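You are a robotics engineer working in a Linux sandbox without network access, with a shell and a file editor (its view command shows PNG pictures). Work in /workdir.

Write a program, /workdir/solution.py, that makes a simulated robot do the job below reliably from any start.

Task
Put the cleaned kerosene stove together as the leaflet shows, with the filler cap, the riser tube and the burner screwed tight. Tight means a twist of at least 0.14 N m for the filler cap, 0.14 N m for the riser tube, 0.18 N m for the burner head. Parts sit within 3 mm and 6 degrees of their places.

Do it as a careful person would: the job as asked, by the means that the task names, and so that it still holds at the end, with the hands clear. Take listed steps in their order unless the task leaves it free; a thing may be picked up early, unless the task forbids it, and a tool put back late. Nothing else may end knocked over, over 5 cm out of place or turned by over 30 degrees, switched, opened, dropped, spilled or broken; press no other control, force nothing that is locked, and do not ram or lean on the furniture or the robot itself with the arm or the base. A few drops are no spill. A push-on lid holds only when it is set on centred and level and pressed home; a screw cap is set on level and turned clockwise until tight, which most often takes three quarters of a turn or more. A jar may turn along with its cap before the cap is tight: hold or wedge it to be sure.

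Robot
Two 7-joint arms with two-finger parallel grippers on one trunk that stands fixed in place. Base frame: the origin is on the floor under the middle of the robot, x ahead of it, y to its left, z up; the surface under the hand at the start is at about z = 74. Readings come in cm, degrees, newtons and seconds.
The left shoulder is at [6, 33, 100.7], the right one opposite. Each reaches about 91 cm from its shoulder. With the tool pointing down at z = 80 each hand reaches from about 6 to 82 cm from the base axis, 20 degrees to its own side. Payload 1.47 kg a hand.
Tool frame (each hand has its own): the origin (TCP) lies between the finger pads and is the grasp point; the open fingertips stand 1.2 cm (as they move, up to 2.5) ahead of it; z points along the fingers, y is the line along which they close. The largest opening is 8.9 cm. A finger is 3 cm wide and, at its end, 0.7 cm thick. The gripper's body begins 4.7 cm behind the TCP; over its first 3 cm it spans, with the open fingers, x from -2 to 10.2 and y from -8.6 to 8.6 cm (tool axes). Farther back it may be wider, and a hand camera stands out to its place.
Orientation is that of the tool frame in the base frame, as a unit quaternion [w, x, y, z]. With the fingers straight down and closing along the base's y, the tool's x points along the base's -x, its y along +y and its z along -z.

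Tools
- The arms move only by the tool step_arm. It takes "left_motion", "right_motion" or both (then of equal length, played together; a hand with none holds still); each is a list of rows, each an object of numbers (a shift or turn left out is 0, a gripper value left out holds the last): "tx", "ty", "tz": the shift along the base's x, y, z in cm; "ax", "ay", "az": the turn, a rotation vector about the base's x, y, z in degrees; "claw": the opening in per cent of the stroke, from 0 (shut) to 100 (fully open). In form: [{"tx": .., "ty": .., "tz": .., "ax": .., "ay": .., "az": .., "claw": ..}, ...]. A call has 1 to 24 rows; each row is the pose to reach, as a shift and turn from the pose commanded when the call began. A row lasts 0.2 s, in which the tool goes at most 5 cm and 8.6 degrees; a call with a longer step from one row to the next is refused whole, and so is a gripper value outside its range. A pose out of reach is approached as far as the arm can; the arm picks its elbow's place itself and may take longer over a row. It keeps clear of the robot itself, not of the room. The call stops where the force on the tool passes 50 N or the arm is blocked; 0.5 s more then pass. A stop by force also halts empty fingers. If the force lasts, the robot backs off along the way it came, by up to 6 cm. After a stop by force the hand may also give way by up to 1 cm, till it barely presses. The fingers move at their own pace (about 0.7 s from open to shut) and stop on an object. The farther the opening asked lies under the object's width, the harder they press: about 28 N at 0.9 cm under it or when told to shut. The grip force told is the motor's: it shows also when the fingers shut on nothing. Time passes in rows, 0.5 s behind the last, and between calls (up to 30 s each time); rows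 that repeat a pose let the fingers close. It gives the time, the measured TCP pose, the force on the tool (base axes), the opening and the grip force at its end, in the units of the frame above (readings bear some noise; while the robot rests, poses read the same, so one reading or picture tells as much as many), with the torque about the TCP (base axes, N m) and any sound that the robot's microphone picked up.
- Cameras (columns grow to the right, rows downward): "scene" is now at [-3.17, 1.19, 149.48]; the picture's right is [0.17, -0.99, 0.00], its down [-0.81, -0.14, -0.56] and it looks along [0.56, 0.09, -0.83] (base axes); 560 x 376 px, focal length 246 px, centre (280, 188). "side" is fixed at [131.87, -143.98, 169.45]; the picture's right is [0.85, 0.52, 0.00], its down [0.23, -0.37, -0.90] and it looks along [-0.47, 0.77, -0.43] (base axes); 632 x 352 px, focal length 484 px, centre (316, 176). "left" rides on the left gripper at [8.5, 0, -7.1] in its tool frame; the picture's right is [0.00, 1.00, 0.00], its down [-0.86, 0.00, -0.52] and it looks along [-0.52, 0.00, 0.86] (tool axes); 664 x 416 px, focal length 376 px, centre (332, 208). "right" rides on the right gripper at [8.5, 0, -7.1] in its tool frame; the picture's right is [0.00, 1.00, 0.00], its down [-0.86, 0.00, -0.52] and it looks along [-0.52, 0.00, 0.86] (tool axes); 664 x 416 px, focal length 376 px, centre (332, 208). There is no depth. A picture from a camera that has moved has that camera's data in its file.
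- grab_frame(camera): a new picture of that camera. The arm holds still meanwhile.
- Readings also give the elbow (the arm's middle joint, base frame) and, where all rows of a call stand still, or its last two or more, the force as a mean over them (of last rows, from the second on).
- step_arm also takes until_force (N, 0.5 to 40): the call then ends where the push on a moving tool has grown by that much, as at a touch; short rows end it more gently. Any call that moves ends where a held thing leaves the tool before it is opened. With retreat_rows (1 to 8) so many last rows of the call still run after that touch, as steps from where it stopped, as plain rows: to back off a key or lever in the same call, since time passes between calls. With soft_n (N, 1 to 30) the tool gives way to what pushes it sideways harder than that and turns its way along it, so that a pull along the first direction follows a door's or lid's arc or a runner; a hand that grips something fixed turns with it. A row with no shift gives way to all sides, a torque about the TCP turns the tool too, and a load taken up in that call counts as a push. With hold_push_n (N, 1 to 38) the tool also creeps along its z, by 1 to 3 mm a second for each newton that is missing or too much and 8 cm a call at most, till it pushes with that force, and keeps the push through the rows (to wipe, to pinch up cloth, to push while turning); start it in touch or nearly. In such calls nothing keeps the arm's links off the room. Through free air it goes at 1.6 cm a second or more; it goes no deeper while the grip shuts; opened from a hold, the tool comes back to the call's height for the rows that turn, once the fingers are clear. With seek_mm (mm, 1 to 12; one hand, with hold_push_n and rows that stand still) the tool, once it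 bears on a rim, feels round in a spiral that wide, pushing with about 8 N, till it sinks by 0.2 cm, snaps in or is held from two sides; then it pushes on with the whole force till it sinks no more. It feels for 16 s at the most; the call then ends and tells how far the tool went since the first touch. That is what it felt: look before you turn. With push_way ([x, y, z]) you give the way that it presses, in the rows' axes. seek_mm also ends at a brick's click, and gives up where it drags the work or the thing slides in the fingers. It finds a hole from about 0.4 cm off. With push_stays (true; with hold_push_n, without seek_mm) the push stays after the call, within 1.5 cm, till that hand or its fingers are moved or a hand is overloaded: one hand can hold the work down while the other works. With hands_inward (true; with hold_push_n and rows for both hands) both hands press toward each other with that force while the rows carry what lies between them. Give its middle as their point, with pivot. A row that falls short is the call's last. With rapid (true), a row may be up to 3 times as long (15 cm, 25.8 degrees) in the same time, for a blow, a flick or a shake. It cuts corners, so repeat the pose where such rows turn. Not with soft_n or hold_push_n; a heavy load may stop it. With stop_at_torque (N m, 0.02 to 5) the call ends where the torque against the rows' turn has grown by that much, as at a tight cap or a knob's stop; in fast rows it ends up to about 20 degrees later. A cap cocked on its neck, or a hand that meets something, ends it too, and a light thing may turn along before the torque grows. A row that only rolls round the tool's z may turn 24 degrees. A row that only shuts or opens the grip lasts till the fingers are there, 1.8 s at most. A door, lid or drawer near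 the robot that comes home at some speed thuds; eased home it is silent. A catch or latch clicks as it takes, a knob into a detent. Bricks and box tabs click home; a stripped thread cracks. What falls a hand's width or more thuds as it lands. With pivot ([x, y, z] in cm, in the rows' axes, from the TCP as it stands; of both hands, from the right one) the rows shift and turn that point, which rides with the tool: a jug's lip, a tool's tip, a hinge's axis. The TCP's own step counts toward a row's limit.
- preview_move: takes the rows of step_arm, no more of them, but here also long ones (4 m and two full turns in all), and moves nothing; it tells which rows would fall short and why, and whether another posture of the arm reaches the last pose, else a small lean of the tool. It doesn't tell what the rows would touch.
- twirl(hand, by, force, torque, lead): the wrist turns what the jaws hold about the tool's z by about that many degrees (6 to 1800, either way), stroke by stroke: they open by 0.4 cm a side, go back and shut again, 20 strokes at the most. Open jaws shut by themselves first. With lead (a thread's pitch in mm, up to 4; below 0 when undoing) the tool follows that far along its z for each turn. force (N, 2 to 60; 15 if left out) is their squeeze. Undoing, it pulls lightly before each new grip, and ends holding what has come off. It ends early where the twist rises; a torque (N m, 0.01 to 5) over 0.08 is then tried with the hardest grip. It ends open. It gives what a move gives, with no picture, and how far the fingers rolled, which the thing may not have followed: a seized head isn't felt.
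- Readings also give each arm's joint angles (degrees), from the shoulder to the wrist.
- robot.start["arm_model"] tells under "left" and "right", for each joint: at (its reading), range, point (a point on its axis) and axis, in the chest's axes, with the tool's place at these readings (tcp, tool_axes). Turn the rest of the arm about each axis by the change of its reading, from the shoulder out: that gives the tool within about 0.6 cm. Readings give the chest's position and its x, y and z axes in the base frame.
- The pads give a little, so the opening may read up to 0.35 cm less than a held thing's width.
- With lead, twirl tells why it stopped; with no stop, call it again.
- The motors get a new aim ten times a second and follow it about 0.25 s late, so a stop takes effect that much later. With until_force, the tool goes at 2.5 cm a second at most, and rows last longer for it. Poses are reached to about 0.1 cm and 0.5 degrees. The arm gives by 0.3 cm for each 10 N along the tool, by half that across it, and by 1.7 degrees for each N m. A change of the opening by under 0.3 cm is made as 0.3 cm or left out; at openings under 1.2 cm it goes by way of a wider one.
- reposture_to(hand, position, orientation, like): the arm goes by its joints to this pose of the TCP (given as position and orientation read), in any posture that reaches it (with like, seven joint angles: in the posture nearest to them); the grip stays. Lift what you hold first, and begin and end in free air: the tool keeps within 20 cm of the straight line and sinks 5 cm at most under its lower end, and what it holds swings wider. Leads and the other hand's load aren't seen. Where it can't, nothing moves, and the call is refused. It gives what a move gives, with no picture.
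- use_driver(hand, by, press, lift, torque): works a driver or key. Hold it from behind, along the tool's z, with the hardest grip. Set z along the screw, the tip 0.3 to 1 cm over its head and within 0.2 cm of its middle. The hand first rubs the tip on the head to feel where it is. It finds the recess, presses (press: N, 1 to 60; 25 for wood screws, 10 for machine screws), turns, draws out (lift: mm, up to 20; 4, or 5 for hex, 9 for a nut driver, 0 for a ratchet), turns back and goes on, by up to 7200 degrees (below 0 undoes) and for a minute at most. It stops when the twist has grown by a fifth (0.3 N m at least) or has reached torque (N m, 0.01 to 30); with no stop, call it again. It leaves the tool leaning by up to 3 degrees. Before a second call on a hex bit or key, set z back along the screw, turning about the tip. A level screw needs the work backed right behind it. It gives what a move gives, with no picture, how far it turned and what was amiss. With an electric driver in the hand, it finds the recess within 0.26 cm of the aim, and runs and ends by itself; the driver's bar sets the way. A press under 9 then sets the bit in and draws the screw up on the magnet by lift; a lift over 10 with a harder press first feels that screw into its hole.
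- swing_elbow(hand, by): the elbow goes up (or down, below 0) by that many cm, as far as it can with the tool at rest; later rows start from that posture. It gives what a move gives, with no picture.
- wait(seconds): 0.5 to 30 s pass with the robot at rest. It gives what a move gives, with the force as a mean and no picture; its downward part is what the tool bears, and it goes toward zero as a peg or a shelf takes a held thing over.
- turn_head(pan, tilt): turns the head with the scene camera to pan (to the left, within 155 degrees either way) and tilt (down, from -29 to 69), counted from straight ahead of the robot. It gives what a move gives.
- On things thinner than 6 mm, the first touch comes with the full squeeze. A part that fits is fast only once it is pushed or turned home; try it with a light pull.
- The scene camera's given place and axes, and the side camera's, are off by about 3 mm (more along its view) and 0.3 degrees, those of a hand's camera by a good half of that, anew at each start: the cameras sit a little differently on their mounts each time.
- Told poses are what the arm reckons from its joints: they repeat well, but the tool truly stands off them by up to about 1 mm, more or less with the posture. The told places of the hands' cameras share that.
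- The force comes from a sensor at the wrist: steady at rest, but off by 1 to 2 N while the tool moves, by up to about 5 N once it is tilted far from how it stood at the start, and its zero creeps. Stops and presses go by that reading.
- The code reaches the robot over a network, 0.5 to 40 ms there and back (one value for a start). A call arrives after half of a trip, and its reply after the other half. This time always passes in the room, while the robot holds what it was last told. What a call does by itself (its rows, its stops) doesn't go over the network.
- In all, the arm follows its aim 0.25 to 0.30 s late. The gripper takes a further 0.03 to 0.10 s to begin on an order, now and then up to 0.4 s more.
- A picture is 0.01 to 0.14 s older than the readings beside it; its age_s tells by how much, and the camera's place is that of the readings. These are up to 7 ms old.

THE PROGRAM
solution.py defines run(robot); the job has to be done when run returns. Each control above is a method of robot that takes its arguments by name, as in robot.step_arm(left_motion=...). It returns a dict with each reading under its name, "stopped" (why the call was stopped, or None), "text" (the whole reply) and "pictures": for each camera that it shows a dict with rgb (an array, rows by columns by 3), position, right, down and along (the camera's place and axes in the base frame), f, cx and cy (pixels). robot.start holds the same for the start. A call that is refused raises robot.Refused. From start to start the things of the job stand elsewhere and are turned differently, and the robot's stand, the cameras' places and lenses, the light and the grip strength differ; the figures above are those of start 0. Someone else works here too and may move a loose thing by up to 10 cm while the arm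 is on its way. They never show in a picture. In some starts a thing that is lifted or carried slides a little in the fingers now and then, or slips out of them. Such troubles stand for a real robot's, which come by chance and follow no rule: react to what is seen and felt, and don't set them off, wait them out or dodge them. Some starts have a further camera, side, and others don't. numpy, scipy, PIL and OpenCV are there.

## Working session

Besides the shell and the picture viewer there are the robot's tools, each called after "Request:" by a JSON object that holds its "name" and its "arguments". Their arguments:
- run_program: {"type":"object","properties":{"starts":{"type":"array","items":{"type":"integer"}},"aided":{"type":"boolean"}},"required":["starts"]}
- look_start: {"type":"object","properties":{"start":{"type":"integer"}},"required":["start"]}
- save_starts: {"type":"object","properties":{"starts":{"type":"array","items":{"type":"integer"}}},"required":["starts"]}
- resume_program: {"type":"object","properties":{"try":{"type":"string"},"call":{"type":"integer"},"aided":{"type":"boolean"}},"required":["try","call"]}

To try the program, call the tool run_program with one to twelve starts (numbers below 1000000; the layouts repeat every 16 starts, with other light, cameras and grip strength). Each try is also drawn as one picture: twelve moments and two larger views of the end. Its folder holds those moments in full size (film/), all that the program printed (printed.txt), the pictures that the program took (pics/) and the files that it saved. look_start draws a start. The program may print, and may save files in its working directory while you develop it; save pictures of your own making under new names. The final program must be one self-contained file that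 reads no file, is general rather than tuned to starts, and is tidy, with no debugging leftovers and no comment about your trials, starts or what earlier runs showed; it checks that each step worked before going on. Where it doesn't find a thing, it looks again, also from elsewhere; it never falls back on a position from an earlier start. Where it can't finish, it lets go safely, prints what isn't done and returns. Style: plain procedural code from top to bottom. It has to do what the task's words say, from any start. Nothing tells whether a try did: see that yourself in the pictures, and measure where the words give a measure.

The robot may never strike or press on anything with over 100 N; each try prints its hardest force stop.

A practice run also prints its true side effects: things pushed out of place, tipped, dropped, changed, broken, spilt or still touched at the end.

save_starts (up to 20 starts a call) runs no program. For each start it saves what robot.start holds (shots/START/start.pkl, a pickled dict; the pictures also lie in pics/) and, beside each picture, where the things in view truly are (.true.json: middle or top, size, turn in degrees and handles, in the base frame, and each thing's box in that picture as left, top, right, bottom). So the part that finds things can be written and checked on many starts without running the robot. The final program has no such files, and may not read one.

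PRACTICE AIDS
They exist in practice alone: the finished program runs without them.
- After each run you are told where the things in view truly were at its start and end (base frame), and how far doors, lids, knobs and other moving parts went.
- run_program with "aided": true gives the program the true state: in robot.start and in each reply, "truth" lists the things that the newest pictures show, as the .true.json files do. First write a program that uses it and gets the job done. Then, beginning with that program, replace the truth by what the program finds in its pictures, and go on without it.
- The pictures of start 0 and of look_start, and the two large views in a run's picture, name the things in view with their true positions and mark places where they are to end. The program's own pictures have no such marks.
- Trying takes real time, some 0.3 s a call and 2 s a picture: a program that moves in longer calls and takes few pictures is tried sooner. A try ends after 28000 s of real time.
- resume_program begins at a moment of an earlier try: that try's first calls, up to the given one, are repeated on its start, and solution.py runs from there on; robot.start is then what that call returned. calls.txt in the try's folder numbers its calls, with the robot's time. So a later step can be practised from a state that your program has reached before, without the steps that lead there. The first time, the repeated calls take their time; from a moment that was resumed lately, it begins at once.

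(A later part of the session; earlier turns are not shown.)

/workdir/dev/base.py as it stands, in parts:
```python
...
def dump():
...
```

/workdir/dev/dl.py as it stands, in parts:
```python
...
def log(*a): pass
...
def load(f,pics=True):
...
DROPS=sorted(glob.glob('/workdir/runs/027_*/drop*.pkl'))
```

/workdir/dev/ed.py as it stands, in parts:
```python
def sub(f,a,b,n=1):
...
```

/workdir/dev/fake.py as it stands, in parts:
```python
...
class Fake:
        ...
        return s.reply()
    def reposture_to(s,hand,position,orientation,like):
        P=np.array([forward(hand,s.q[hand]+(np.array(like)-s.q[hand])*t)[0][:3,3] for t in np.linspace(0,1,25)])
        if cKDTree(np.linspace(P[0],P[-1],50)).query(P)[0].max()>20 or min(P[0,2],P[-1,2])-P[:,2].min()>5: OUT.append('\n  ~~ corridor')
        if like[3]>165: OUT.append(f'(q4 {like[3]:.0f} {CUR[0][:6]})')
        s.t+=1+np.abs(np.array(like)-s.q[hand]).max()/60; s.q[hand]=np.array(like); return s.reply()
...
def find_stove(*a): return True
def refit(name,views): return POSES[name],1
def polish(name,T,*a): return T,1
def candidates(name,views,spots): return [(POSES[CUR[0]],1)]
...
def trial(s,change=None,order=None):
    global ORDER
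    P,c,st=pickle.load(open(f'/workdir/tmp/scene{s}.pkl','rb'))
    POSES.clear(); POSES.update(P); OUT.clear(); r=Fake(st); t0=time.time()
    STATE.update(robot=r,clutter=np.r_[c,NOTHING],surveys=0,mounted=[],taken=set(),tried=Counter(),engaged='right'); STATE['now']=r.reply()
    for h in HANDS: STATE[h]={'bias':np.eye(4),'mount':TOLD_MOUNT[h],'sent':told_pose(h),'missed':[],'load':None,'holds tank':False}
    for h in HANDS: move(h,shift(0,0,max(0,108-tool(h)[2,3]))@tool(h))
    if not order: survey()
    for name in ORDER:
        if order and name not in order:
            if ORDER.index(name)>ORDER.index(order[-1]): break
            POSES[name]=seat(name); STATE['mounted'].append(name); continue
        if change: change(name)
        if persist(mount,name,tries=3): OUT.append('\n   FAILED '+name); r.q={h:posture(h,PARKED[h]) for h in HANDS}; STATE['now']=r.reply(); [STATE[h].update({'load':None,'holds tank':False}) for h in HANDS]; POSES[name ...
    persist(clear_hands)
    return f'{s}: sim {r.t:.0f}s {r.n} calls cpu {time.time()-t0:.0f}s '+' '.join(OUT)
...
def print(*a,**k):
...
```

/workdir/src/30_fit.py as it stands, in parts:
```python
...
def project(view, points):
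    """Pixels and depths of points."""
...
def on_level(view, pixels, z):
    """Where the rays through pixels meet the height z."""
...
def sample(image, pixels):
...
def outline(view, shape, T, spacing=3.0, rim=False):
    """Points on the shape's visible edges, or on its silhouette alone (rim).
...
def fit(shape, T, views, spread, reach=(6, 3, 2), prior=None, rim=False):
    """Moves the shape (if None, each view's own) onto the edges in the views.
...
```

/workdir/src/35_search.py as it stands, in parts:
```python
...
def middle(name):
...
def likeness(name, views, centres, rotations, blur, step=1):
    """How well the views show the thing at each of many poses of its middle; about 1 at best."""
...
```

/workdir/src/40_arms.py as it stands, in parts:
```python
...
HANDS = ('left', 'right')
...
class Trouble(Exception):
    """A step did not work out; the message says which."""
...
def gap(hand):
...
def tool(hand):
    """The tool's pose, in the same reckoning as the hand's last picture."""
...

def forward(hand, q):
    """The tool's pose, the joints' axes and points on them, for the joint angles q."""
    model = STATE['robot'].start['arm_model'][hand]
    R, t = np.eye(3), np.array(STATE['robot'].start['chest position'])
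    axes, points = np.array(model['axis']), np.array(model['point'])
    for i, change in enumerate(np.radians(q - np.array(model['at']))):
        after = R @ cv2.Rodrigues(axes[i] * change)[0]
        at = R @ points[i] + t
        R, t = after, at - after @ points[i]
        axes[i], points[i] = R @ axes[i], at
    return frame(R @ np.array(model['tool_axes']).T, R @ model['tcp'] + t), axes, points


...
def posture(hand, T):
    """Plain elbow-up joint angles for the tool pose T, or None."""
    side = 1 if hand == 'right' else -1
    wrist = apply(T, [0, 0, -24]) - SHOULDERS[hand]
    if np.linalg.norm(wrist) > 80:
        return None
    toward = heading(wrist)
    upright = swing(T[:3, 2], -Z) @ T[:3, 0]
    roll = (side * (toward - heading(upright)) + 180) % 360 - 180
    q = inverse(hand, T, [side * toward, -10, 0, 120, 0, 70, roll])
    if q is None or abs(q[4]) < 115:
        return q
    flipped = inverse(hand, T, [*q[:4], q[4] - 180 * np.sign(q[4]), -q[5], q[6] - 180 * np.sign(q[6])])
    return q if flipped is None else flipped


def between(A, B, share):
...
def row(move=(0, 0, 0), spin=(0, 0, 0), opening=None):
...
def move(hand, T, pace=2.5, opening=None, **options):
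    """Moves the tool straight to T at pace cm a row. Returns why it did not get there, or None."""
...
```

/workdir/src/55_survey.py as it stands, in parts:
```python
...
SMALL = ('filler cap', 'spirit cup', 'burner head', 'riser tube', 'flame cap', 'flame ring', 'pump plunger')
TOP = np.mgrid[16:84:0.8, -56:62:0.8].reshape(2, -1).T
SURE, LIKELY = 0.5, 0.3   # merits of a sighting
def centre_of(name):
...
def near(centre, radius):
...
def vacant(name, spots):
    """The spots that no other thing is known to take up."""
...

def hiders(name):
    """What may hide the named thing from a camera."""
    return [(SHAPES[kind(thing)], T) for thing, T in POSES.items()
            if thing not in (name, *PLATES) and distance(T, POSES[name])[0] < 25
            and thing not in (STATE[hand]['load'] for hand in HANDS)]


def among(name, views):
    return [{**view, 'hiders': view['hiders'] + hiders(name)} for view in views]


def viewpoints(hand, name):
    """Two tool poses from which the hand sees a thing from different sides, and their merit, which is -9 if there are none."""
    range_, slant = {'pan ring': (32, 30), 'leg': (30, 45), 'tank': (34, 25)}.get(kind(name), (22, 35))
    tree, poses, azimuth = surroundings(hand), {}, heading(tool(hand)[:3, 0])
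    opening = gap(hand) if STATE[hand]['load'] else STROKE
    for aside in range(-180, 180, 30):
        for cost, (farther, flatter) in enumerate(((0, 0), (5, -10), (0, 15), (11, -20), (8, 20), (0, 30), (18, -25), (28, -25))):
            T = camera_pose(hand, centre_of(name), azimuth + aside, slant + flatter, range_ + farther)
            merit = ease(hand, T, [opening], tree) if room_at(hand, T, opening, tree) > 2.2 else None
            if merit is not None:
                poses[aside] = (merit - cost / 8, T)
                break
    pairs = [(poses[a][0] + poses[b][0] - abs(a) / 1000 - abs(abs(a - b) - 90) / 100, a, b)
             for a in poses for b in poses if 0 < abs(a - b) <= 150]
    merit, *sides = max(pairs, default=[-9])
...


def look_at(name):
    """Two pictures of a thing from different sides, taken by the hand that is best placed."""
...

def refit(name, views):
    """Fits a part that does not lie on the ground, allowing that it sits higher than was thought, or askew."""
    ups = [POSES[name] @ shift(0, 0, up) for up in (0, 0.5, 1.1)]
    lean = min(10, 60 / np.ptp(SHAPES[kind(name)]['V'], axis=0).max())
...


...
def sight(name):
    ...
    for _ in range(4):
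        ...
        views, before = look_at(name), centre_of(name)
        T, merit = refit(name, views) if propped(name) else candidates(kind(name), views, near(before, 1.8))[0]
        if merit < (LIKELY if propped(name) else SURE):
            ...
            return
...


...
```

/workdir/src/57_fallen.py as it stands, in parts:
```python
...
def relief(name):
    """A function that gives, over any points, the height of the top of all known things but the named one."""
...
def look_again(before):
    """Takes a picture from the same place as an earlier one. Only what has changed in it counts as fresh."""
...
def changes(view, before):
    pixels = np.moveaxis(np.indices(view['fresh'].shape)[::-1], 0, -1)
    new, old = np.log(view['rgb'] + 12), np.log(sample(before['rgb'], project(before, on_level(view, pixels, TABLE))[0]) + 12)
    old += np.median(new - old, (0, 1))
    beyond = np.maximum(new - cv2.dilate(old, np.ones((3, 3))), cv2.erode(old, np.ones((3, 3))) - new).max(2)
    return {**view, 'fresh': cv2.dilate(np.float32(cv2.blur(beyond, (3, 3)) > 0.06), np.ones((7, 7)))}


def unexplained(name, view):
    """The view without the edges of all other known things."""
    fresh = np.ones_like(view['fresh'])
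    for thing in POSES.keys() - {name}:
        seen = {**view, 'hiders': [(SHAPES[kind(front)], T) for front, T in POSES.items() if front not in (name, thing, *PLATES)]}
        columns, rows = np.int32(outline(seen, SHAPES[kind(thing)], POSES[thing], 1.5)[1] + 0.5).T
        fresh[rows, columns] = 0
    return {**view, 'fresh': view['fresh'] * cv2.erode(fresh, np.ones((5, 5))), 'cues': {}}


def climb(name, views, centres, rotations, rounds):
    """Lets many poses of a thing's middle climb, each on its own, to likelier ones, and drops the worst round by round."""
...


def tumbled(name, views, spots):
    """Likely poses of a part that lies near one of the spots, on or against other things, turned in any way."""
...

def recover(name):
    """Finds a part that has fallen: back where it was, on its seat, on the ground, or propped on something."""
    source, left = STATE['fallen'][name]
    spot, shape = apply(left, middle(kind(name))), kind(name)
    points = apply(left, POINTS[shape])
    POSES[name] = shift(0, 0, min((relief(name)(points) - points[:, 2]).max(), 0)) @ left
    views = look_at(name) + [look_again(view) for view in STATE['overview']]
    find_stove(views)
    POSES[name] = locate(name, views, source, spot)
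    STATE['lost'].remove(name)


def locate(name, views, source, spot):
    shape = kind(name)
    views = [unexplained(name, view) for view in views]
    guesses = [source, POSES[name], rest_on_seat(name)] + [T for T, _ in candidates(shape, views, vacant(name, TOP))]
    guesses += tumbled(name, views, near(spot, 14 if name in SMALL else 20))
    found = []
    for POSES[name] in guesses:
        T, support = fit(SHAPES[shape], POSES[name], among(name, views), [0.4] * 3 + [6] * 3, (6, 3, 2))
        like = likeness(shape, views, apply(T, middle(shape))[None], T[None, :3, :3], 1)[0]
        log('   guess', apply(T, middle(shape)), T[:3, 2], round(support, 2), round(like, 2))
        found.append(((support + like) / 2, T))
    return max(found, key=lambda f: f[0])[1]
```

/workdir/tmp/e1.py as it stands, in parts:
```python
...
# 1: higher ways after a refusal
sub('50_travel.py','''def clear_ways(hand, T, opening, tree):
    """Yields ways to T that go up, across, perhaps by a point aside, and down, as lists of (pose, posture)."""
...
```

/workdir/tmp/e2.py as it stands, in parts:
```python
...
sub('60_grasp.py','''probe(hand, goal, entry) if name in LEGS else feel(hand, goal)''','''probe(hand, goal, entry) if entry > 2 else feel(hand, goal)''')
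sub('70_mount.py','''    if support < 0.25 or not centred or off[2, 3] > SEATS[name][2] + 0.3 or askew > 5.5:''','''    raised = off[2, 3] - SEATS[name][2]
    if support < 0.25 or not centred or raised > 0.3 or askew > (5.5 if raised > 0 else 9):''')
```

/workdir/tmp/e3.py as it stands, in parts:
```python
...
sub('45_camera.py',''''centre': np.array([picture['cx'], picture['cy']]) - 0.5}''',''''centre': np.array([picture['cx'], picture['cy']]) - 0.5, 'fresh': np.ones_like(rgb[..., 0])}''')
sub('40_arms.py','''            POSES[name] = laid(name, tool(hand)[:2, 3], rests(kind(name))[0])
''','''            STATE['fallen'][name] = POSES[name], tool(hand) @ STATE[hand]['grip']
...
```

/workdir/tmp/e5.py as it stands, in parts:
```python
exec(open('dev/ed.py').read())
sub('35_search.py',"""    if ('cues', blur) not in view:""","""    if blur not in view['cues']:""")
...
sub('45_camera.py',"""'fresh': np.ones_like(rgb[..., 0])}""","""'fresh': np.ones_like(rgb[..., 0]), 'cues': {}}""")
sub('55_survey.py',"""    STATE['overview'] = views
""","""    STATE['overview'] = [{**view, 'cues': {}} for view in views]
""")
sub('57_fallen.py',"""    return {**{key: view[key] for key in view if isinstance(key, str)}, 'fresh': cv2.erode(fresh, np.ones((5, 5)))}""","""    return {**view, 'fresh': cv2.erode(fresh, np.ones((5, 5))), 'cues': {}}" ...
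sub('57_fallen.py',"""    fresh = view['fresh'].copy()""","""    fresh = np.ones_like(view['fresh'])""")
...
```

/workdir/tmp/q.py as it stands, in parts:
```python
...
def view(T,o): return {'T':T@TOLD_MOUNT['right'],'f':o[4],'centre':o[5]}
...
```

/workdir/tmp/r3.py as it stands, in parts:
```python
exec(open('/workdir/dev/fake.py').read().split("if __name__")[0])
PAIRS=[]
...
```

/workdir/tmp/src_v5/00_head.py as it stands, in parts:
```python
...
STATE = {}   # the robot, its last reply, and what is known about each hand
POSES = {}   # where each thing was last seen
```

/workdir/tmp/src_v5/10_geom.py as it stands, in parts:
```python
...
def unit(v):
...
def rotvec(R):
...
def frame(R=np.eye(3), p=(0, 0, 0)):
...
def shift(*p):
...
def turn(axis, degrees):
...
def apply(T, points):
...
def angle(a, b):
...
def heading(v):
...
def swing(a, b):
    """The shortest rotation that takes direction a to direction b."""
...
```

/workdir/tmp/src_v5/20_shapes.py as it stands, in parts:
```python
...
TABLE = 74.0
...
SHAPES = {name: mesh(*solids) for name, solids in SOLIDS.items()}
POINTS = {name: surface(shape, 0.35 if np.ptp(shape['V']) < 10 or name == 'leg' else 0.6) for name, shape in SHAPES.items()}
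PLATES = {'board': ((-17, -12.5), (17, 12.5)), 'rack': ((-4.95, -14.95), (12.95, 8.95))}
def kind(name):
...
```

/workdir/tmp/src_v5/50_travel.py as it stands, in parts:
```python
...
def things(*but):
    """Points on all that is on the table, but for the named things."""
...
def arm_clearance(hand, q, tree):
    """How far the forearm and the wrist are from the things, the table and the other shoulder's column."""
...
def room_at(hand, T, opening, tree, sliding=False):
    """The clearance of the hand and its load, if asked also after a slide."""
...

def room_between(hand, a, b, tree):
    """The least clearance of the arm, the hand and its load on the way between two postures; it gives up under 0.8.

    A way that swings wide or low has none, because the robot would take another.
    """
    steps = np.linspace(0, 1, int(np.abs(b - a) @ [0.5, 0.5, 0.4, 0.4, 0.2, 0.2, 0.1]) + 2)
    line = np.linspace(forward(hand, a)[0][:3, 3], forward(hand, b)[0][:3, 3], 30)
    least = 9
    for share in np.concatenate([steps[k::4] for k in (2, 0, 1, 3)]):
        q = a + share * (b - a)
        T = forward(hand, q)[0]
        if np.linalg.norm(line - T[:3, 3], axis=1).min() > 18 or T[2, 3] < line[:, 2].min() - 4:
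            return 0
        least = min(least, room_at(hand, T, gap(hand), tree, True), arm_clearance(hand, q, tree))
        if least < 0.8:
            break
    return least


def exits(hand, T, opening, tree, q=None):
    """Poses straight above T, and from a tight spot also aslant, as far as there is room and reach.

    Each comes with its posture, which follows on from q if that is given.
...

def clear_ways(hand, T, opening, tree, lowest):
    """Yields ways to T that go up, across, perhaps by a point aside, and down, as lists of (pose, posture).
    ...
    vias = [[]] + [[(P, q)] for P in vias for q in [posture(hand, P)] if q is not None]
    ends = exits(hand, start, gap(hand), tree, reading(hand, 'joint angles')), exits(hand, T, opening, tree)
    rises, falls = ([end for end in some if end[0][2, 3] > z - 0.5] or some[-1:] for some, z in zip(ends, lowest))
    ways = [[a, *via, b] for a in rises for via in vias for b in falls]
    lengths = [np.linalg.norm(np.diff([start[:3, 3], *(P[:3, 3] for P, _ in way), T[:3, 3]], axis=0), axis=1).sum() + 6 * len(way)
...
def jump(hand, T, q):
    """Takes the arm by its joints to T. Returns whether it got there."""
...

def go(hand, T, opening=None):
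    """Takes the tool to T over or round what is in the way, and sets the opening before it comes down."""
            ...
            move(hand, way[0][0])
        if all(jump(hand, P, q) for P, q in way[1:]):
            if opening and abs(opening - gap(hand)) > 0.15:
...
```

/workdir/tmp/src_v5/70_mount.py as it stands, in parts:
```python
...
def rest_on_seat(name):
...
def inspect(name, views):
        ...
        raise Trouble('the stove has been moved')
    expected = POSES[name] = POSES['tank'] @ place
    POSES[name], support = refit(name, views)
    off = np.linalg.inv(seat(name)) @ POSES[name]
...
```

```bash
cd /workdir && cat >> tmp/t4.py <<'E'
print('-----')
for (a,b,r,c),x in list(zip(R,o))[27:]:
    if r!='ok' or min(a[5],b[5])<3: print(r,a.round().astype(int),b.round().astype(int),x[[3,5,8,9]].round().astype(int),forward(h,b)[0][:3,3].round().astype(int))
E
python3 tmp/t4.py | sed -n '/-----/,$p' | sed 's/  */ /g; s/\[ /[/g' | head -90
```

```text
-----
ok [10 9 11 104 -103 26 164] [44 6 7 100 -116 -8 165] [4 0 75 72] [40 23 117]
ok [37 6 14 101 -110 -7 159] [12 -13 0 116 -121 -42 124] [32 0 71 60] [45 -6 117]
ok [11 -13 1 116 -120 -42 124] [27 5 -4 111 -140 -50 92] [32 1 60 35] [39 -2 100]
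ok [27 5 -4 111 -140 -50 92] [6 1 5 110 -111 -30 110] [30 1 35 62] [56 -6 113]
ok [20 1 -10 109 -112 -31 110] [8 -6 5 102 -122 -3 103] [36 0 61 83] [64 -12 128]
ok [8 -6 5 102 -122 -3 104] [26 -13 -8 123 -90 -17 2] [62 0 83 71] [53 -3 119]
ok [25 -13 -7 122 -91 -17 2] [28 -4 -8 124 -129 -2 -12] [54 0 71 58] [56 -8 103]
NO [28 -4 -8 124 -127 -2 -14] [25 -3 3 123 -140 -16 -137] [94 9 58 49] [47 -1 100]
ok [28 -4 -8 124 -127 -2 -14] [14 -11 3 115 -140 -31 18] [23 0 58 54] [48 -7 111]
ok [8 -11 8 115 -137 -32 15] [28 1 -1 120 -140 -49 -66] [38 1 54 34] [34 -2 98]
ok [18 1 9 120 -140 -49 -66] [24 9 -6 97 -140 -46 -29] [13 0 34 43] [50 -3 106]
ok [24 9 -6 97 -140 -46 -29] [32 9 2 102 -140 -50 -17] [16 0 43 39] [37 6 103]
ok [33 9 1 102 -140 -50 -16] [2 -20 -9 110 -140 -50 -60] [46 0 39 55] [47 -24 120]
ok [1 -19 -8 110 -140 -50 -59] [2 -15 7 127 -111 -50 -163] [55 1 55 59] [40 -5 113]
ok [4 -16 5 127 -111 -50 -163] [28 9 -8 117 -113 -48 -148] [25 0 59 50] [41 3 100]
ok [27 9 -8 117 -114 -49 -148] [24 -8 -2 121 -140 -33 -122] [18 1 50 44] [43 -4 103]
ok [26 -8 -4 121 -141 -33 -121] [30 -14 -4 98 -140 -50 -89] [24 0 44 59] [38 -1 124]
NO [28 -14 -2 98 -139 -50 -89] [2 -3 -1 124 -71 -27 -42] [102 8 59 70] [62 -16 114]
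ok [28 -14 -2 98 -139 -50 -89] [24 4 -1 107 -84 -50 -101] [50 0 59 81] [45 9 123]
ok [31 4 -8 107 -84 -50 -100] [11 -2 -3 120 -70 -35 -165] [51 0 81 78] [58 -7 120]
NO [22 -2 -14 120 -69 -35 -166] [38 -11 -10 131 41 -1 -116] [130 14 78 61] [59 -11 113]
ok [22 -2 -14 120 -69 -35 -166] [6 -20 -2 99 -140 -37 -151] [63 0 78 72] [50 -17 131]
ok [4 -20 -1 99 -138 -38 -152] [30 2 -5 105 -140 -37 -95] [63 1 72 47] [47 1 107]
ok [19 3 7 104 -142 -37 -94] [23 -8 7 114 -140 -27 -165] [59 2 47 54] [43 2 110]
ok [29 -8 3 114 -143 -27 -162] [19 -1 -9 95 -140 -15 -102] [54 0 54 75] [64 -13 124]
NO [10 -2 -1 96 -134 -15 -108] [19 -3 4 124 -139 -43 -2] [100 10 75 35] [37 -4 98]
NO [10 -2 -1 96 -134 -15 -108] [1 -13 -1 122 -140 6 -165] [63 0 75 76] [62 -30 115]
NO [10 -2 -1 96 -134 -15 -108] [47 -3 2 134 -67 -10 -60] [104 6 75 54] [34 16 102]
NO [10 -2 -1 96 -134 -15 -108] [23 8 -5 106 -140 -22 -63] [48 0 75 50] [56 -5 102]
ok [10 -2 -1 96 -134 -15 -108] [22 6 5 111 -140 -50 -98] [51 0 75 36] [37 1 100]
ok [21 6 7 111 -140 -50 -98] [12 -12 -4 97 -140 -50 -118] [42 0 36 58] [48 -12 124]
ok [11 -11 -3 97 -140 -50 -118] [14 -14 -4 119 -140 -50 -165] [27 0 58 43] [41 -12 109]
ok [15 -14 -5 120 -140 -50 -165] [45 -14 -5 110 -120 -28 -165] [28 0 43 72] [34 11 124]
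ok [44 -14 -4 110 -120 -28 -165] [10 8 -8 118 -105 -31 -165] [33 0 71 52] [58 -13 100]
NO [9 8 -7 118 -105 -30 -164] [4 -2 8 126 -78 29 -57] [70 3 52 55] [63 -27 103]
NO [9 8 -7 118 -105 -30 -164] [13 -1 -5 97 -132 -12 -165] [50 0 52 77] [65 -16 124]
ok [9 8 -7 118 -105 -30 -164] [20 8 8 127 -90 -26 -165] [13 0 52 51] [44 7 97]
NO [20 8 8 127 -90 -26 -166] [12 -8 -8 132 -38 -14 -161] [35 1 51 67] [63 -20 114]
ok [20 8 8 127 -90 -26 -166] [32 -20 6 130 -124 -9 -165] [50 0 51 65] [39 5 111]
NO [32 -19 7 129 -128 -9 -160] [43 -19 -9 128 -12 2 -118] [130 19 65 69] [53 -1 124]
ok [32 -19 7 129 -128 -9 -160] [9 -3 5 126 -140 -50 -165] [39 1 65 33] [37 -10 98]
ok [12 -3 3 126 -140 -50 -165] [8 0 -6 119 -140 -50 -165] [4 0 33 35] [45 -16 100]
NO [5 0 -3 118 -140 -50 -165] [26 2 -1 108 -140 -9 -165] [40 0 35 63] [57 -1 109]
ok [5 0 -3 118 -140 -50 -165] [31 5 -3 99 -140 -50 -45] [59 4 35 44] [41 3 109]
ok [25 5 4 99 -141 -50 -44] [30 -13 -9 115 -126 -50 -83] [23 0 43 56] [38 -1 116]
ok [29 -13 -9 115 -126 -50 -82] [3 -15 7 126 -100 -50 -84] [22 0 56 68] [41 -3 117]
ok [3 -15 7 126 -99 -50 -84] [43 2 -10 119 -91 -50 -111] [13 0 68 70] [33 13 114]
ok [32 2 1 119 -91 -49 -111] [1 -2 -8 103 -78 -16 -51] [51 0 70 83] [68 -27 130]
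NO [10 -2 -17 102 -79 -16 -50] [13 -17 0 114 -63 7 11] [72 0 83 80] [61 -17 133]
NO [10 -2 -17 102 -79 -16 -50] [47 -13 0 127 -110 -2 -2] [22 0 83 66] [37 12 112]
ok [10 -2 -17 102 -79 -16 -50] [28 -4 7 106 -140 -15 37] [29 0 83 66] [48 7 116]
NO [25 -4 9 106 -138 -16 34] [16 2 -2 97 -140 -23 150] [100 4 66 65] [61 -9 117]
ok [25 -4 9 106 -138 -16 34] [32 -14 4 104 -140 -13 87] [47 0 66 80] [45 6 128]
ok [32 -14 4 104 -139 -14 86] [10 -13 2 105 -124 -15 94] [24 0 80 80] [57 -11 129]
NO [10 -13 2 105 -124 -15 94] [39 4 5 102 -140 -11 -61] [143 16 80 65] [45 16 112]
NO [10 -13 2 105 -124 -15 94] [6 7 0 131 -71 -50 119] [101 0 80 72] [54 -6 107]
ok [10 -13 2 105 -124 -15 94] [2 4 -10 99 -106 -50 165] [99 0 80 69] [60 -17 120]
ok [-9 4 2 98 -107 -49 166] [1 -13 -2 115 -134 -50 165] [26 0 69 49] [46 -17 113]
ok [-1 -13 0 116 -133 -50 164] [2 -3 -9 96 -140 -37 165] [20 0 49 60] [60 -26 119]
ok [-7 -3 0 96 -138 -37 164] [1 -19 -1 102 -140 -20 165] [22 0 60 81] [56 -23 132]
ok [-5 -19 2 103 -133 -21 158] [42 0 3 112 -120 -18 165] [33 0 81 60] [37 16 109]
ok [34 0 10 112 -121 -18 166] [1 -13 -3 116 -140 -50 165] [16 0 60 44] [46 -20 110]
ok [-2 -13 -1 116 -139 -50 164] [21 3 -1 97 -95 -50 165] [43 0 44 79] [46 7 127]
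ok [11 4 10 97 -96 -49 166] [15 -13 -3 109 -94 -39 165] [5 0 79 83] [48 -2 131]
ok [14 -13 -2 109 -95 -39 166] [3 -18 -8 130 -94 -50 137] [14 0 82 75] [47 -13 120]
ok [4 -18 -8 130 -94 -50 137] [23 -9 -1 121 -105 -28 47] [100 2 75 64] [46 2 113]
NO [24 -9 -1 121 -105 -28 46] [33 1 6 121 -66 37 -23] [60 3 64 51] [56 -3 102]
NO [24 -9 -1 121 -105 -28 46] [44 -4 3 128 -118 5 138] [55 0 64 58] [40 11 101]
ok [24 -9 -1 121 -105 -28 46] [25 10 3 109 -140 -50 -6] [50 3 64 35] [37 1 98]
ok [23 10 6 109 -141 -50 -6] [11 -4 0 120 -140 -50 29] [18 0 35 36] [41 -11 101]
ok [15 -4 -4 120 -140 -50 29] [34 -12 -2 112 -140 -24 27] [37 0 36 62] [43 3 116]
ok [31 -12 1 112 -139 -25 26] [42 -6 5 123 -79 -15 -31] [6 1 62 67] [35 18 114]
NO [41 -6 6 123 -79 -15 -30] [13 -5 -8 135 3 -17 -65] [38 1 67 68] [66 -29 113]
NO [41 -6 6 123 -79 -15 -30] [36 -6 3 95 -140 -50 35] [16 6 67 54] [33 8 120]
NO [41 -6 6 123 -79 -15 -30] [12 1 5 109 -86 26 -16] [9 1 67 70] [69 -19 116]
NO [41 -6 6 123 -79 -15 -30] [40 -1 -6 114 -77 -50 35] [72 0 67 84] [35 15 125]
NO [41 -6 6 123 -79 -15 -30] [7 -6 -7 132 -3 16 -43] [52 3 67 38] [62 -33 102]
NO [41 -6 6 123 -79 -15 -30] [14 -6 2 105 -42 3 -100] [40 0 67 79] [65 -12 133]
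ok [41 -6 6 123 -79 -15 -30] [11 -3 0 102 -81 -10 -1] [27 0 67 82] [65 -10 130]
NO [17 -3 -5 105 -69 -10 -14] [37 10 3 126 -81 -34 -25] [23 2 82 59] [34 17 101]
NO [17 -3 -5 105 -69 -10 -14] [22 0 -5 98 -71 11 -118] [108 1 82 79] [68 -11 130]
ok [17 -3 -5 105 -69 -10 -14] [12 5 -6 104 -43 -14 -56] [17 0 82 81] [72 -17 127]
NO [17 6 -13 102 -54 -15 -45] [15 1 10 119 -129 -50 -42] [47 6 81 43] [35 1 102]
ok [17 6 -13 102 -54 -15 -45] [27 -16 -6 113 -42 16 -54] [10 0 81 71] [60 -12 131]
NO [22 -3 -1 112 37 16 -145] [18 -5 2 117 61 -28 -121] [42 1 59 83] [65 -28 126]
NO [4 2 -2 95 -16 42 -147] [15 5 -1 124 44 -29 -122] [74 2 43 74] [69 -31 114]
NO [38 -10 4 135 -86 5 -165] [5 -5 -5 133 -101 2 -59] [72 3 56 52] [59 -26 98]
NO [38 -10 4 135 -86 5 -165] [29 -3 0 98 -123 -18 -165] [33 2 56 75] [52 6 125]
NO [38 -10 4 135 -86 5 -165] [32 -6 10 103 -5 18 -84] [119 22 56 65] [52 9 131]
```

```bash
cd /workdir && cat > tmp/e6.py <<'E'
exec(open('dev/ed.py').read())
between('50_travel.py','def room_between','def exits','''def room_between(hand, a, b, tree):
    """The least clearance of the arm, the hand and its load on the way between two postures; it gives up under 0.8.

    A way that swings wide or low, or tips the load about, has none, because the robot would not take it.
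    """
    steps = np.linspace(0, 1, int(np.abs(b - a) @ [0.5, 0.5, 0.4, 0.4, 0.2, 0.2, 0.1]) + 2)
    A, B = forward(hand, a)[0], forward(hand, b)[0]
    line, least = np.linspace(A[:3, 3], B[:3, 3], 30), 9
    for share in np.concatenate([steps[k::4] for k in (2, 0, 1, 3)]):
        q = a + share * (b - a)
        T = forward(hand, q)[0]
        if np.linalg.norm(line - T[:3, 3], axis=1).min() > 18 or T[2, 3] < line[:, 2].min() - 4:
            return 0
        if STATE[hand]['load'] and angle(A[2, :3], T[2, :3]) + angle(T[2, :3], B[2, :3]) > angle(A[2, :3], B[2, :3]) + 35:
            return 0
        least = min(least, room_at(hand, T, gap(hand), tree, True), arm_clearance(hand, q, tree))
        if least < 0.8:
            break
    return least


''')
between('50_travel.py','def clear_ways','    ends = exits','''def upright(T):
    return frame(swing(T[:3, 2], -Z) @ T[:3, :3], T[:3, 3])


def detours(hand, A, B):
    """Lists of (pose, posture) to pass between A and B: none, one aside, or two with the fingers down to unwind the wrist."""
    halfway, across = between(A, B, 0.5), unit(np.cross(B[:3, 3] - A[:3, 3], Z))
    poses = [shift(across * aside + Z * up) @ P for P in ([halfway, upright(halfway)] if halfway[2, 2] > -0.95 else [halfway])
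             for aside in (0, 10, -10, 20, -20) for up in (4, 12, 20, 28)]
    found = [[]] + [[(P, q)] for P in poses for q in [posture(hand, P)] if q is not None]
    for up in (8, 18) if STATE[hand]['load'] and max(A[2, 2], B[2, 2]) > -0.95 else ():
        ends = ([shift(0, 0, up) @ upright(T) @ turn(Z, roll) for roll in (0, 50, -50)] for T in (A, B))
        firsts, seconds = ([(P, q) for P in some for q in [posture(hand, P)] if q is not None] for some in ends)
        found += [[first, second] for first in firsts for second in seconds]
    return found


def clear_ways(hand, T, opening, tree, lowest):
    """Yields ways to T that go up, across, perhaps by a detour, and down, as lists of (pose, posture).

    They begin and end at the two lowest heights or above, as far as the arm reaches.
    """
    start = tool(hand)
''')
sub('50_travel.py','ways = [[a, *via, b] for a in rises for via in vias for b in falls]','ways = [[a, *detour, b] for detour in detours(hand, start, T) for a in rises for b in falls]')
sub('50_travel.py','''def go(hand, T, opening=None):''','''def glide(hand, T, tree):
    """Takes the tool straight to T, if there is room and reach. Returns whether it got there."""
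    start = tool(hand)
    if min(room_at(hand, between(start, T, share), gap(hand), tree, True) for share in np.linspace(0, 1, 40)) < 0.8:
        return False
    way = [row(T[:3, 3] - start[:3, 3], rotvec(T[:3, :3] @ start[:3, :3].T))]
    return 'fall short' not in STATE['robot'].preview_move(**{hand + '_motion': way})['text'] and not move(hand, T)


def go(hand, T, opening=None):''')
sub('50_travel.py','all(jump(hand, P, q) for P, q in way[1:])','all(jump(hand, P, q) or glide(hand, P, tree) for P, q in way[1:])')
sub('40_arms.py','''    upright = swing(T[:3, 2], -Z) @ T[:3, 0]
    roll = (side * (toward - heading(upright)) + 180) % 360 - 180''','''    roll = (side * (toward - heading(upright(T)[:3, 0])) + 180) % 360 - 180''')
sub('50_travel.py','''def upright(T):
    return frame(swing(T[:3, 2], -Z) @ T[:3, :3], T[:3, 3])


''','')
sub('40_arms.py','''def forward(hand, q):''','''def upright(T):
    """The tool pose swung so that the fingers point straight down."""
    return frame(swing(T[:3, 2], -Z) @ T[:3, :3], T[:3, 3])


def forward(hand, q):''')
sub('57_fallen.py',"""np.log(view['rgb'] + 12), np.log(sample(before['rgb'], project(before, on_level(view, pixels, TABLE))[0]) + 12)""","""np.log(view['rgb'] + 80), np.log(sample(before['rgb'], project(before, on_level(view, pixels, TABLE))[0]) + 80)""")
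sub('57_fallen.py',"(3, 3)) > 0.06","(3, 3)) > 0.04")
E
python3 tmp/e6.py; cat > tmp/t5.py <<'E'
exec(open('/workdir/dev/dl.py').read())
import itertools
last=None
for f in DROPS:
    d=load(f,False); name=d['name']
    if (f[:26],name)==last: continue
    last=(f[:26],name)
    d,V,B=load(f); t=d['true']; views=V[:2]; out=[]
    for lab,T in (('src',d['source']),('seat',rest_on_seat(name)),('drop',POSES[name])):
        POSES[name]=T; P,s=refit(name,views); e=np.linalg.norm(apply(P,middle(kind(name)))-t['centre'])
        out.append(f"{lab} {s:.2f}{'*' if e<0.6 else ' '}")
    print(f[23:25],f[-8:-4],name[:10].ljust(10),*out,t['centre'],t['tilt'],flush=True)
E
export OMP_NUM_THREADS=1; python3 tmp/t5.py 2>&1 | tail -60
```

```text
48 0068 filler cap src 0.81* seat 0.00  drop 0.80* [38.5, -20.6, 75.6] 0
48 0208 pump plung src 0.01  seat 0.16  drop 0.08  [64.0, 13.3, 75.1] 88
48 0390 spirit cup src 0.04  seat 0.57* drop 0.34  [49.2, 11.9, 86.4] 0
48 0599 first leg  src 0.09  seat 0.12  drop 0.09  [66.7, 18.1, 74.2] 90
48 0664 second leg src 0.06  seat 0.05  drop 0.14  [47.9, 24.0, 74.8] 86
48 0795 third leg  src 0.00  seat 0.11  drop 0.09  [43.4, 1.1, 74.2] 90
49 0068 filler cap src 0.06  seat 0.00  drop 0.13  [48.7, -11.1, 75.4] 87
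49 0228 pump plung src 0.15  seat 0.00  drop 0.13  [29.4, 34.7, 75.1] 88
49 0448 spirit cup src 0.43* seat 0.00  drop 0.42* [34.4, -26.3, 75.4] 0
49 0513 burner hea src 0.48* seat 0.00  drop 0.48* [33.6, -14.4, 77.2] 0
49 0643 flame ring src 0.36* seat 0.00  drop 0.36* [42.0, -17.5, 75.7] 0
49 0856 pan ring   src 0.05  seat 0.43* drop 0.43* [42.6, 1.6, 93.8] 0
50 0279 spirit cup src 0.54* seat 0.00  drop 0.54* [33.5, -20.0, 75.4] 0
50 0432 flame ring src 0.02  seat 0.31  drop 0.09  [39.9, -23.3, 75.7] 180
50 0631 first leg  src 0.66* seat 0.11  drop 0.40  [48.8, 30.7, 84.3] 2
50 0739 third leg  src 0.72  seat 0.14  drop 0.51  [48.8, 30.8, 84.3] 3
52 0163 pump plung src 0.00  seat 0.10  drop 0.04  [24.6, -6.7, 3.3] 137
52 0816 spirit cup src 0.00  seat 0.48* drop 0.31  [44.3, 15.1, 86.4] 0
52 0881 burner hea src 0.52* seat 0.00  drop 0.52* [29.0, -2.4, 77.2] 0
52 1036 flame cap  src 0.00  seat 0.62* drop 0.59* [44.3, 15.1, 91.4] 0
52 1145 first leg  src 0.64* seat 0.04  drop 0.59  [45.4, 34.9, 84.3] 3
52 1224 second leg src 0.54  seat 0.16  drop 0.38  [45.4, 34.9, 84.3] 3
52 1318 third leg  src 0.21  seat 0.08  drop 0.04  [55.8, 31.5, 74.2] 90
53 0070 filler cap src 0.00  seat 0.19  drop 0.10  [57.5, -6.6, 75.6] 0
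53 0134 pump plung src 0.01  seat 0.18  drop 0.08  [40.5, 23.5, 75.1] 88
53 0520 second leg src 0.05  seat 0.07  drop 0.07  [60.7, 7.1, 74.7] 78
53 0597 third leg  src 0.07  seat 0.09  drop 0.08  [52.3, 25.1, 74.2] 90
55 0070 filler cap src 0.04  seat 0.00  drop 0.14  [63.9, -16.3, 75.6] 0
55 0209 pump plung src 0.12  seat 0.22  drop 0.13  [66.6, -0.3, 75.3] 93
55 0338 riser tube src 0.00  seat 0.64* drop 0.64* [58.3, 12.8, 85.2] 0
55 0543 spirit cup src 0.55* seat 0.00  drop 0.56* [45.6, -23.6, 75.4] 0
55 0613 burner hea src 0.03  seat 0.11  drop 0.12  [44.4, 18.7, 76.1] 66
55 0751 flame ring src 0.02  seat 0.58* drop 0.33  [57.5, 13.4, 90.5] 0
55 0846 first leg  src 0.56* seat 0.08  drop 0.44  [59.2, 35.6, 84.3] 3
56 0180 riser tube src 0.68* seat 0.00  drop 0.68* [33.5, -23.5, 77.1] 0
56 0316 spirit cup src 0.02  seat 0.58* drop 0.37  [47.6, 14.2, 86.4] 0
56 0542 first leg  src 0.09  seat 0.06  drop 0.12  [44.9, 35.4, 77.7] 107
56 0660 second leg src 0.09  seat 0.11  drop 0.08  [62.7, 20.4, 74.7] 78
61 0283 spirit cup src 0.35* seat 0.00  drop 0.42* [27.4, -24.1, 75.4] 0
61 0357 burner hea src 0.11  seat 0.00  drop 0.12  [31.9, -4.7, 76.5] 180
61 0556 flame ring src 0.01  seat 0.10  drop 0.05  [50.3, -23.0, 76.4] 163
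61 0630 flame cap  src 0.00  seat 0.55* drop 0.54* [45.1, 1.2, 91.4] 0
61 0706 first leg  src 0.18  seat 0.16  drop 0.08  [29.0, 17.0, 74.8] 86
```

```bash
cd /workdir && cat > tmp/e7.py <<'E'
exec(open('dev/ed.py').read())
between('55_survey.py','def hiders(name)','def viewpoints','''def among(name, views):
    """The views with all the things that may hide the named one."""
    but = (name, *PLATES, *(STATE[hand]['load'] for hand in HANDS))
    others = [(SHAPES[kind(thing)], T) for thing, T in POSES.items() if thing not in but]
    return [{**view, 'hiders': view['hiders'] + others} for view in views]


''')
sub('55_survey.py','def refit(name, views):','def refit(name, T, views):')
sub('55_survey.py','ups = [POSES[name] @ shift','ups = [T @ shift')
sub('55_survey.py','refit(name, views) if propped','refit(name, POSES[name], views) if propped')
sub('70_mount.py','''    expected = POSES[name] = POSES['tank'] @ place
    POSES[name], support = refit(name, views)''','''    expected = POSES['tank'] @ place
    POSES[name], support = refit(name, expected, views)''')
sub('dev/fake.py','def refit(name,views): return POSES[name],1','def refit(name,T,views): return T,1')
sub('dev/fake.py',"taken=set(),","taken=set(),fallen={},lost=set(),")
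sub('dev/fake.py',"    def reposture_to","    def preview_move(s,**a): return {'text':''}\n    def reposture_to")
between('57_fallen.py','def unexplained','def climb','''def unexplained(name, view):
    """The view without the edges of all other known things."""
    fresh = np.ones_like(view['fresh'])
    for thing in POSES.keys() - {name}:
        front = [hider for hider in among(thing, [view])[0]['hiders'] if hider[1] is not POSES[name]]
        columns, rows = np.int32(outline({**view, 'hiders': front}, SHAPES[kind(thing)], POSES[thing], 1.5)[1] + 0.5).T
        fresh[rows, columns] = 0
    return {**view, 'fresh': view['fresh'] * cv2.erode(fresh, np.ones((5, 5))), 'cues': {}}


''')
between('57_fallen.py','def recover',None,'''def recover(name):
    """Finds a part that has fallen: back where it was, on its seat, on the ground, or propped on something."""
    source, left = STATE['fallen'][name]
    points = apply(left, POINTS[kind(name)])
    POSES[name] = shift(0, 0, min((relief(name)(points) - points[:, 2]).max(), 0)) @ left
    views = look_at(name)
    found = [refit(name, T, views) for T in (source, rest_on_seat(name))]
    if max(merit for _, merit in found) < 0.42:
        views += [look_again(view) for view in STATE['overview']]
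        found += locate(name, views, source, centre_of(name))
    T, merit = max(found, key=lambda f: f[1])
    if merit < LIKELY:
        raise Trouble('the %s was not found' % name)
    POSES[name] = T
    STATE['lost'].remove(name)


def locate(name, views, source, spot):
    shape, found = kind(name), []
    views = [unexplained(name, view) for view in views]
    flat = [T for T, _ in candidates(shape, views, vacant(name, TOP))]
    for k, T in enumerate(flat + tumbled(name, views, near(spot, 14 if name in SMALL else 20))):
        T, support = fit(SHAPES[shape], T, among(name, views), [0.4] * 3 + [6] * 3, (6, 3, 2))
        like = likeness(shape, views, apply(T, middle(shape))[None], T[None, :3, :3], 1)[0]
        log('   guess', k < len(flat), apply(T, middle(shape)), T[:3, 2], round(support, 2), round(like, 2))
        found.append((T, (support + like) / 2))
    return found
''')
E
python3 tmp/e7.py; cat > tmp/t6.py <<'E'
exec(open('/workdir/dev/dl.py').read())
for k in sys.argv[1:]:
    d,V,B=load('027_start%s/drop%s.pkl'%tuple(k.split(':'))); name=d['name']; t=d['true']; G=[]; t0=time.time()
    def log(*a): G.append(a)
    found=locate(name,V[:2]+[changes(v,b) for v,b in zip(V[2:],B)],d['source'],centre_of(name))
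    pickle.dump(found,open('tmp/loc_%s.pkl'%k,'wb'))
    E=[(m,np.linalg.norm(g[2]-t['centre']),angle(T[:3,2],Z),g[1],g[4],g[5]) for (T,m),g in zip(found,G)]; E.sort(reverse=True)
    f=lambda e:'%.2f(%.2f %.2f) e%.1f t%.0f %s'%(e[0],e[4],e[5],e[1],e[2],'FT'[1-e[3]])
    print(k,name[:9].ljust(9),'t%d'%t['tilt'],'|',f(E[0]),'| flat',*[f(e) for e in E if e[3]][:1],'| wrong',*[f(e) for e in E if e[1]>1][:1],'%.0fs'%(time.time()-t0),flush=True)
E
export OMP_NUM_THREADS=1; python3 tmp/t6.py 48:0208 49:0068 49:0228 49:0273 50:0432 52:0163 53:0070 53:0134 55:0070 55:0209 55:0613 61:0357 61:0556 61:0283 49:0643 > tmp/f1.txt 2>&1 & python3 tmp/t6.py 48:0599 48:0664 48:0795 52:1318 53:0520 53:0597 56:0542 56:0660 61:0706 49:0856 > tmp/f2.txt 2>&1; wait; cat tmp/f1.txt tmp/f2.txt
```

```text
48:0208 pump plun t88 | 0.58(0.54 0.62) e0.2 t89 T | flat 0.58(0.54 0.61) e0.2 t89 F | wrong 0.36(0.27 0.46) e3.7 t21 T 11s
49:0068 filler ca t87 | 0.52(0.43 0.60) e0.1 t86 F | flat 0.52(0.43 0.60) e0.1 t86 F | wrong 10s
49:0228 pump plun t88 | 0.58(0.55 0.62) e0.2 t89 T | flat 0.58(0.55 0.62) e0.2 t88 F | wrong 0.44(0.34 0.55) e4.6 t30 T 10s
49:0273 pump plun t88 | 0.09(0.06 0.12) e78.1 t132 T | flat 0.09(0.07 0.11) e79.3 t84 F | wrong 0.09(0.06 0.12) e78.1 t132 T 10s
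50:0432 flame rin t180 | 0.47(0.69 0.25) e43.0 t81 F | flat 0.47(0.69 0.25) e43.0 t81 F | wrong 0.47(0.69 0.25) e43.0 t81 F 12s
52:0163 pump plun t137 | 0.12(0.12 0.11) e88.9 t85 F | flat 0.12(0.12 0.11) e88.9 t85 F | wrong 0.12(0.12 0.11) e88.9 t85 F 10s
53:0070 filler ca t0 | 0.62(0.47 0.76) e0.2 t1 F | flat 0.62(0.47 0.76) e0.2 t1 F | wrong 0.14(0.20 0.08) e16.0 t108 T 10s
53:0134 pump plun t88 | 0.53(0.47 0.59) e0.4 t87 T | flat 0.53(0.47 0.59) e0.4 t87 F | wrong 0.39(0.29 0.49) e2.8 t28 T 12s
55:0070 filler ca t0 | 0.72(0.55 0.89) e0.0 t0 F | flat 0.72(0.55 0.89) e0.0 t0 F | wrong 9s
55:0209 pump plun t93 | 0.43(0.40 0.46) e0.2 t91 T | flat 0.43(0.39 0.46) e0.1 t92 F | wrong 0.34(0.27 0.41) e3.1 t28 T 10s
55:0613 burner he t66 | 0.61(0.53 0.69) e0.2 t66 F | flat 0.61(0.53 0.69) e0.2 t66 F | wrong 11s
61:0357 burner he t180 | 0.61(0.48 0.74) e0.1 t180 F | flat 0.61(0.48 0.74) e0.1 t180 F | wrong 0.45(0.30 0.61) e1.6 t2 T 10s
61:0556 flame rin t163 | 0.53(0.44 0.62) e0.1 t164 T | flat 0.52(0.45 0.60) e0.1 t17 F | wrong 0.35(0.27 0.43) e1.4 t155 T 12s
61:0283 spirit cu t0 | 0.30(0.22 0.38) e0.1 t5 F | flat 0.30(0.22 0.38) e0.1 t5 F | wrong 10s
49:0643 flame rin t0 | 0.24(0.18 0.30) e0.1 t175 T | flat 0.24(0.17 0.30) e0.1 t4 F | wrong 0.15(0.18 0.13) e58.7 t58 F 11s
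48:0599 first leg t90 | 0.58(0.53 0.63) e0.4 t91 T | flat 0.56(0.54 0.58) e0.2 t90 F | wrong 0.51(0.43 0.60) e1.3 t91 T 26s
48:0664 second le t86 | 0.63(0.67 0.59) e0.1 t86 T | flat 0.63(0.67 0.59) e0.1 t86 F | wrong 25s
48:0795 third leg t90 | 0.58(0.60 0.56) e0.1 t90 T | flat 0.58(0.59 0.56) e0.1 t90 F | wrong 0.45(0.45 0.45) e1.9 t90 F 24s
52:1318 third leg t90 | 0.75(0.70 0.81) e0.2 t89 T | flat 0.75(0.68 0.82) e0.3 t90 F | wrong 0.59(0.55 0.63) e1.6 t89 F 24s
53:0520 second le t78 | 0.42(0.20 0.64) e5.1 t158 T | flat 0.30(0.22 0.37) e6.4 t86 F | wrong 0.42(0.20 0.64) e5.1 t158 T 26s
53:0597 third leg t90 | 0.36(0.15 0.56) e25.1 t154 T | flat 0.35(0.26 0.45) e25.8 t82 F | wrong 0.36(0.15 0.56) e25.1 t154 T 27s
56:0542 first leg t107 | 0.26(0.10 0.41) e9.2 t151 T | flat 0.26(0.24 0.28) e3.1 t90 F | wrong 0.26(0.10 0.41) e9.2 t151 T 25s
56:0660 second le t78 | 0.34(0.23 0.44) e1.9 t75 T | flat 0.31(0.23 0.40) e2.2 t83 F | wrong 0.34(0.23 0.44) e1.9 t75 T 25s
61:0706 first leg t86 | 0.50(0.44 0.56) e0.3 t86 T | flat 0.49(0.47 0.52) e0.1 t86 F | wrong 0.42(0.40 0.45) e1.0 t86 F 26s
49:0856 pan ring  t0 | 0.41(0.36 0.46) e0.2 t179 T | flat 0.04(0.04 0.03) e24.3 t1 F | wrong 0.18(0.12 0.23) e8.6 t128 T 14s
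```

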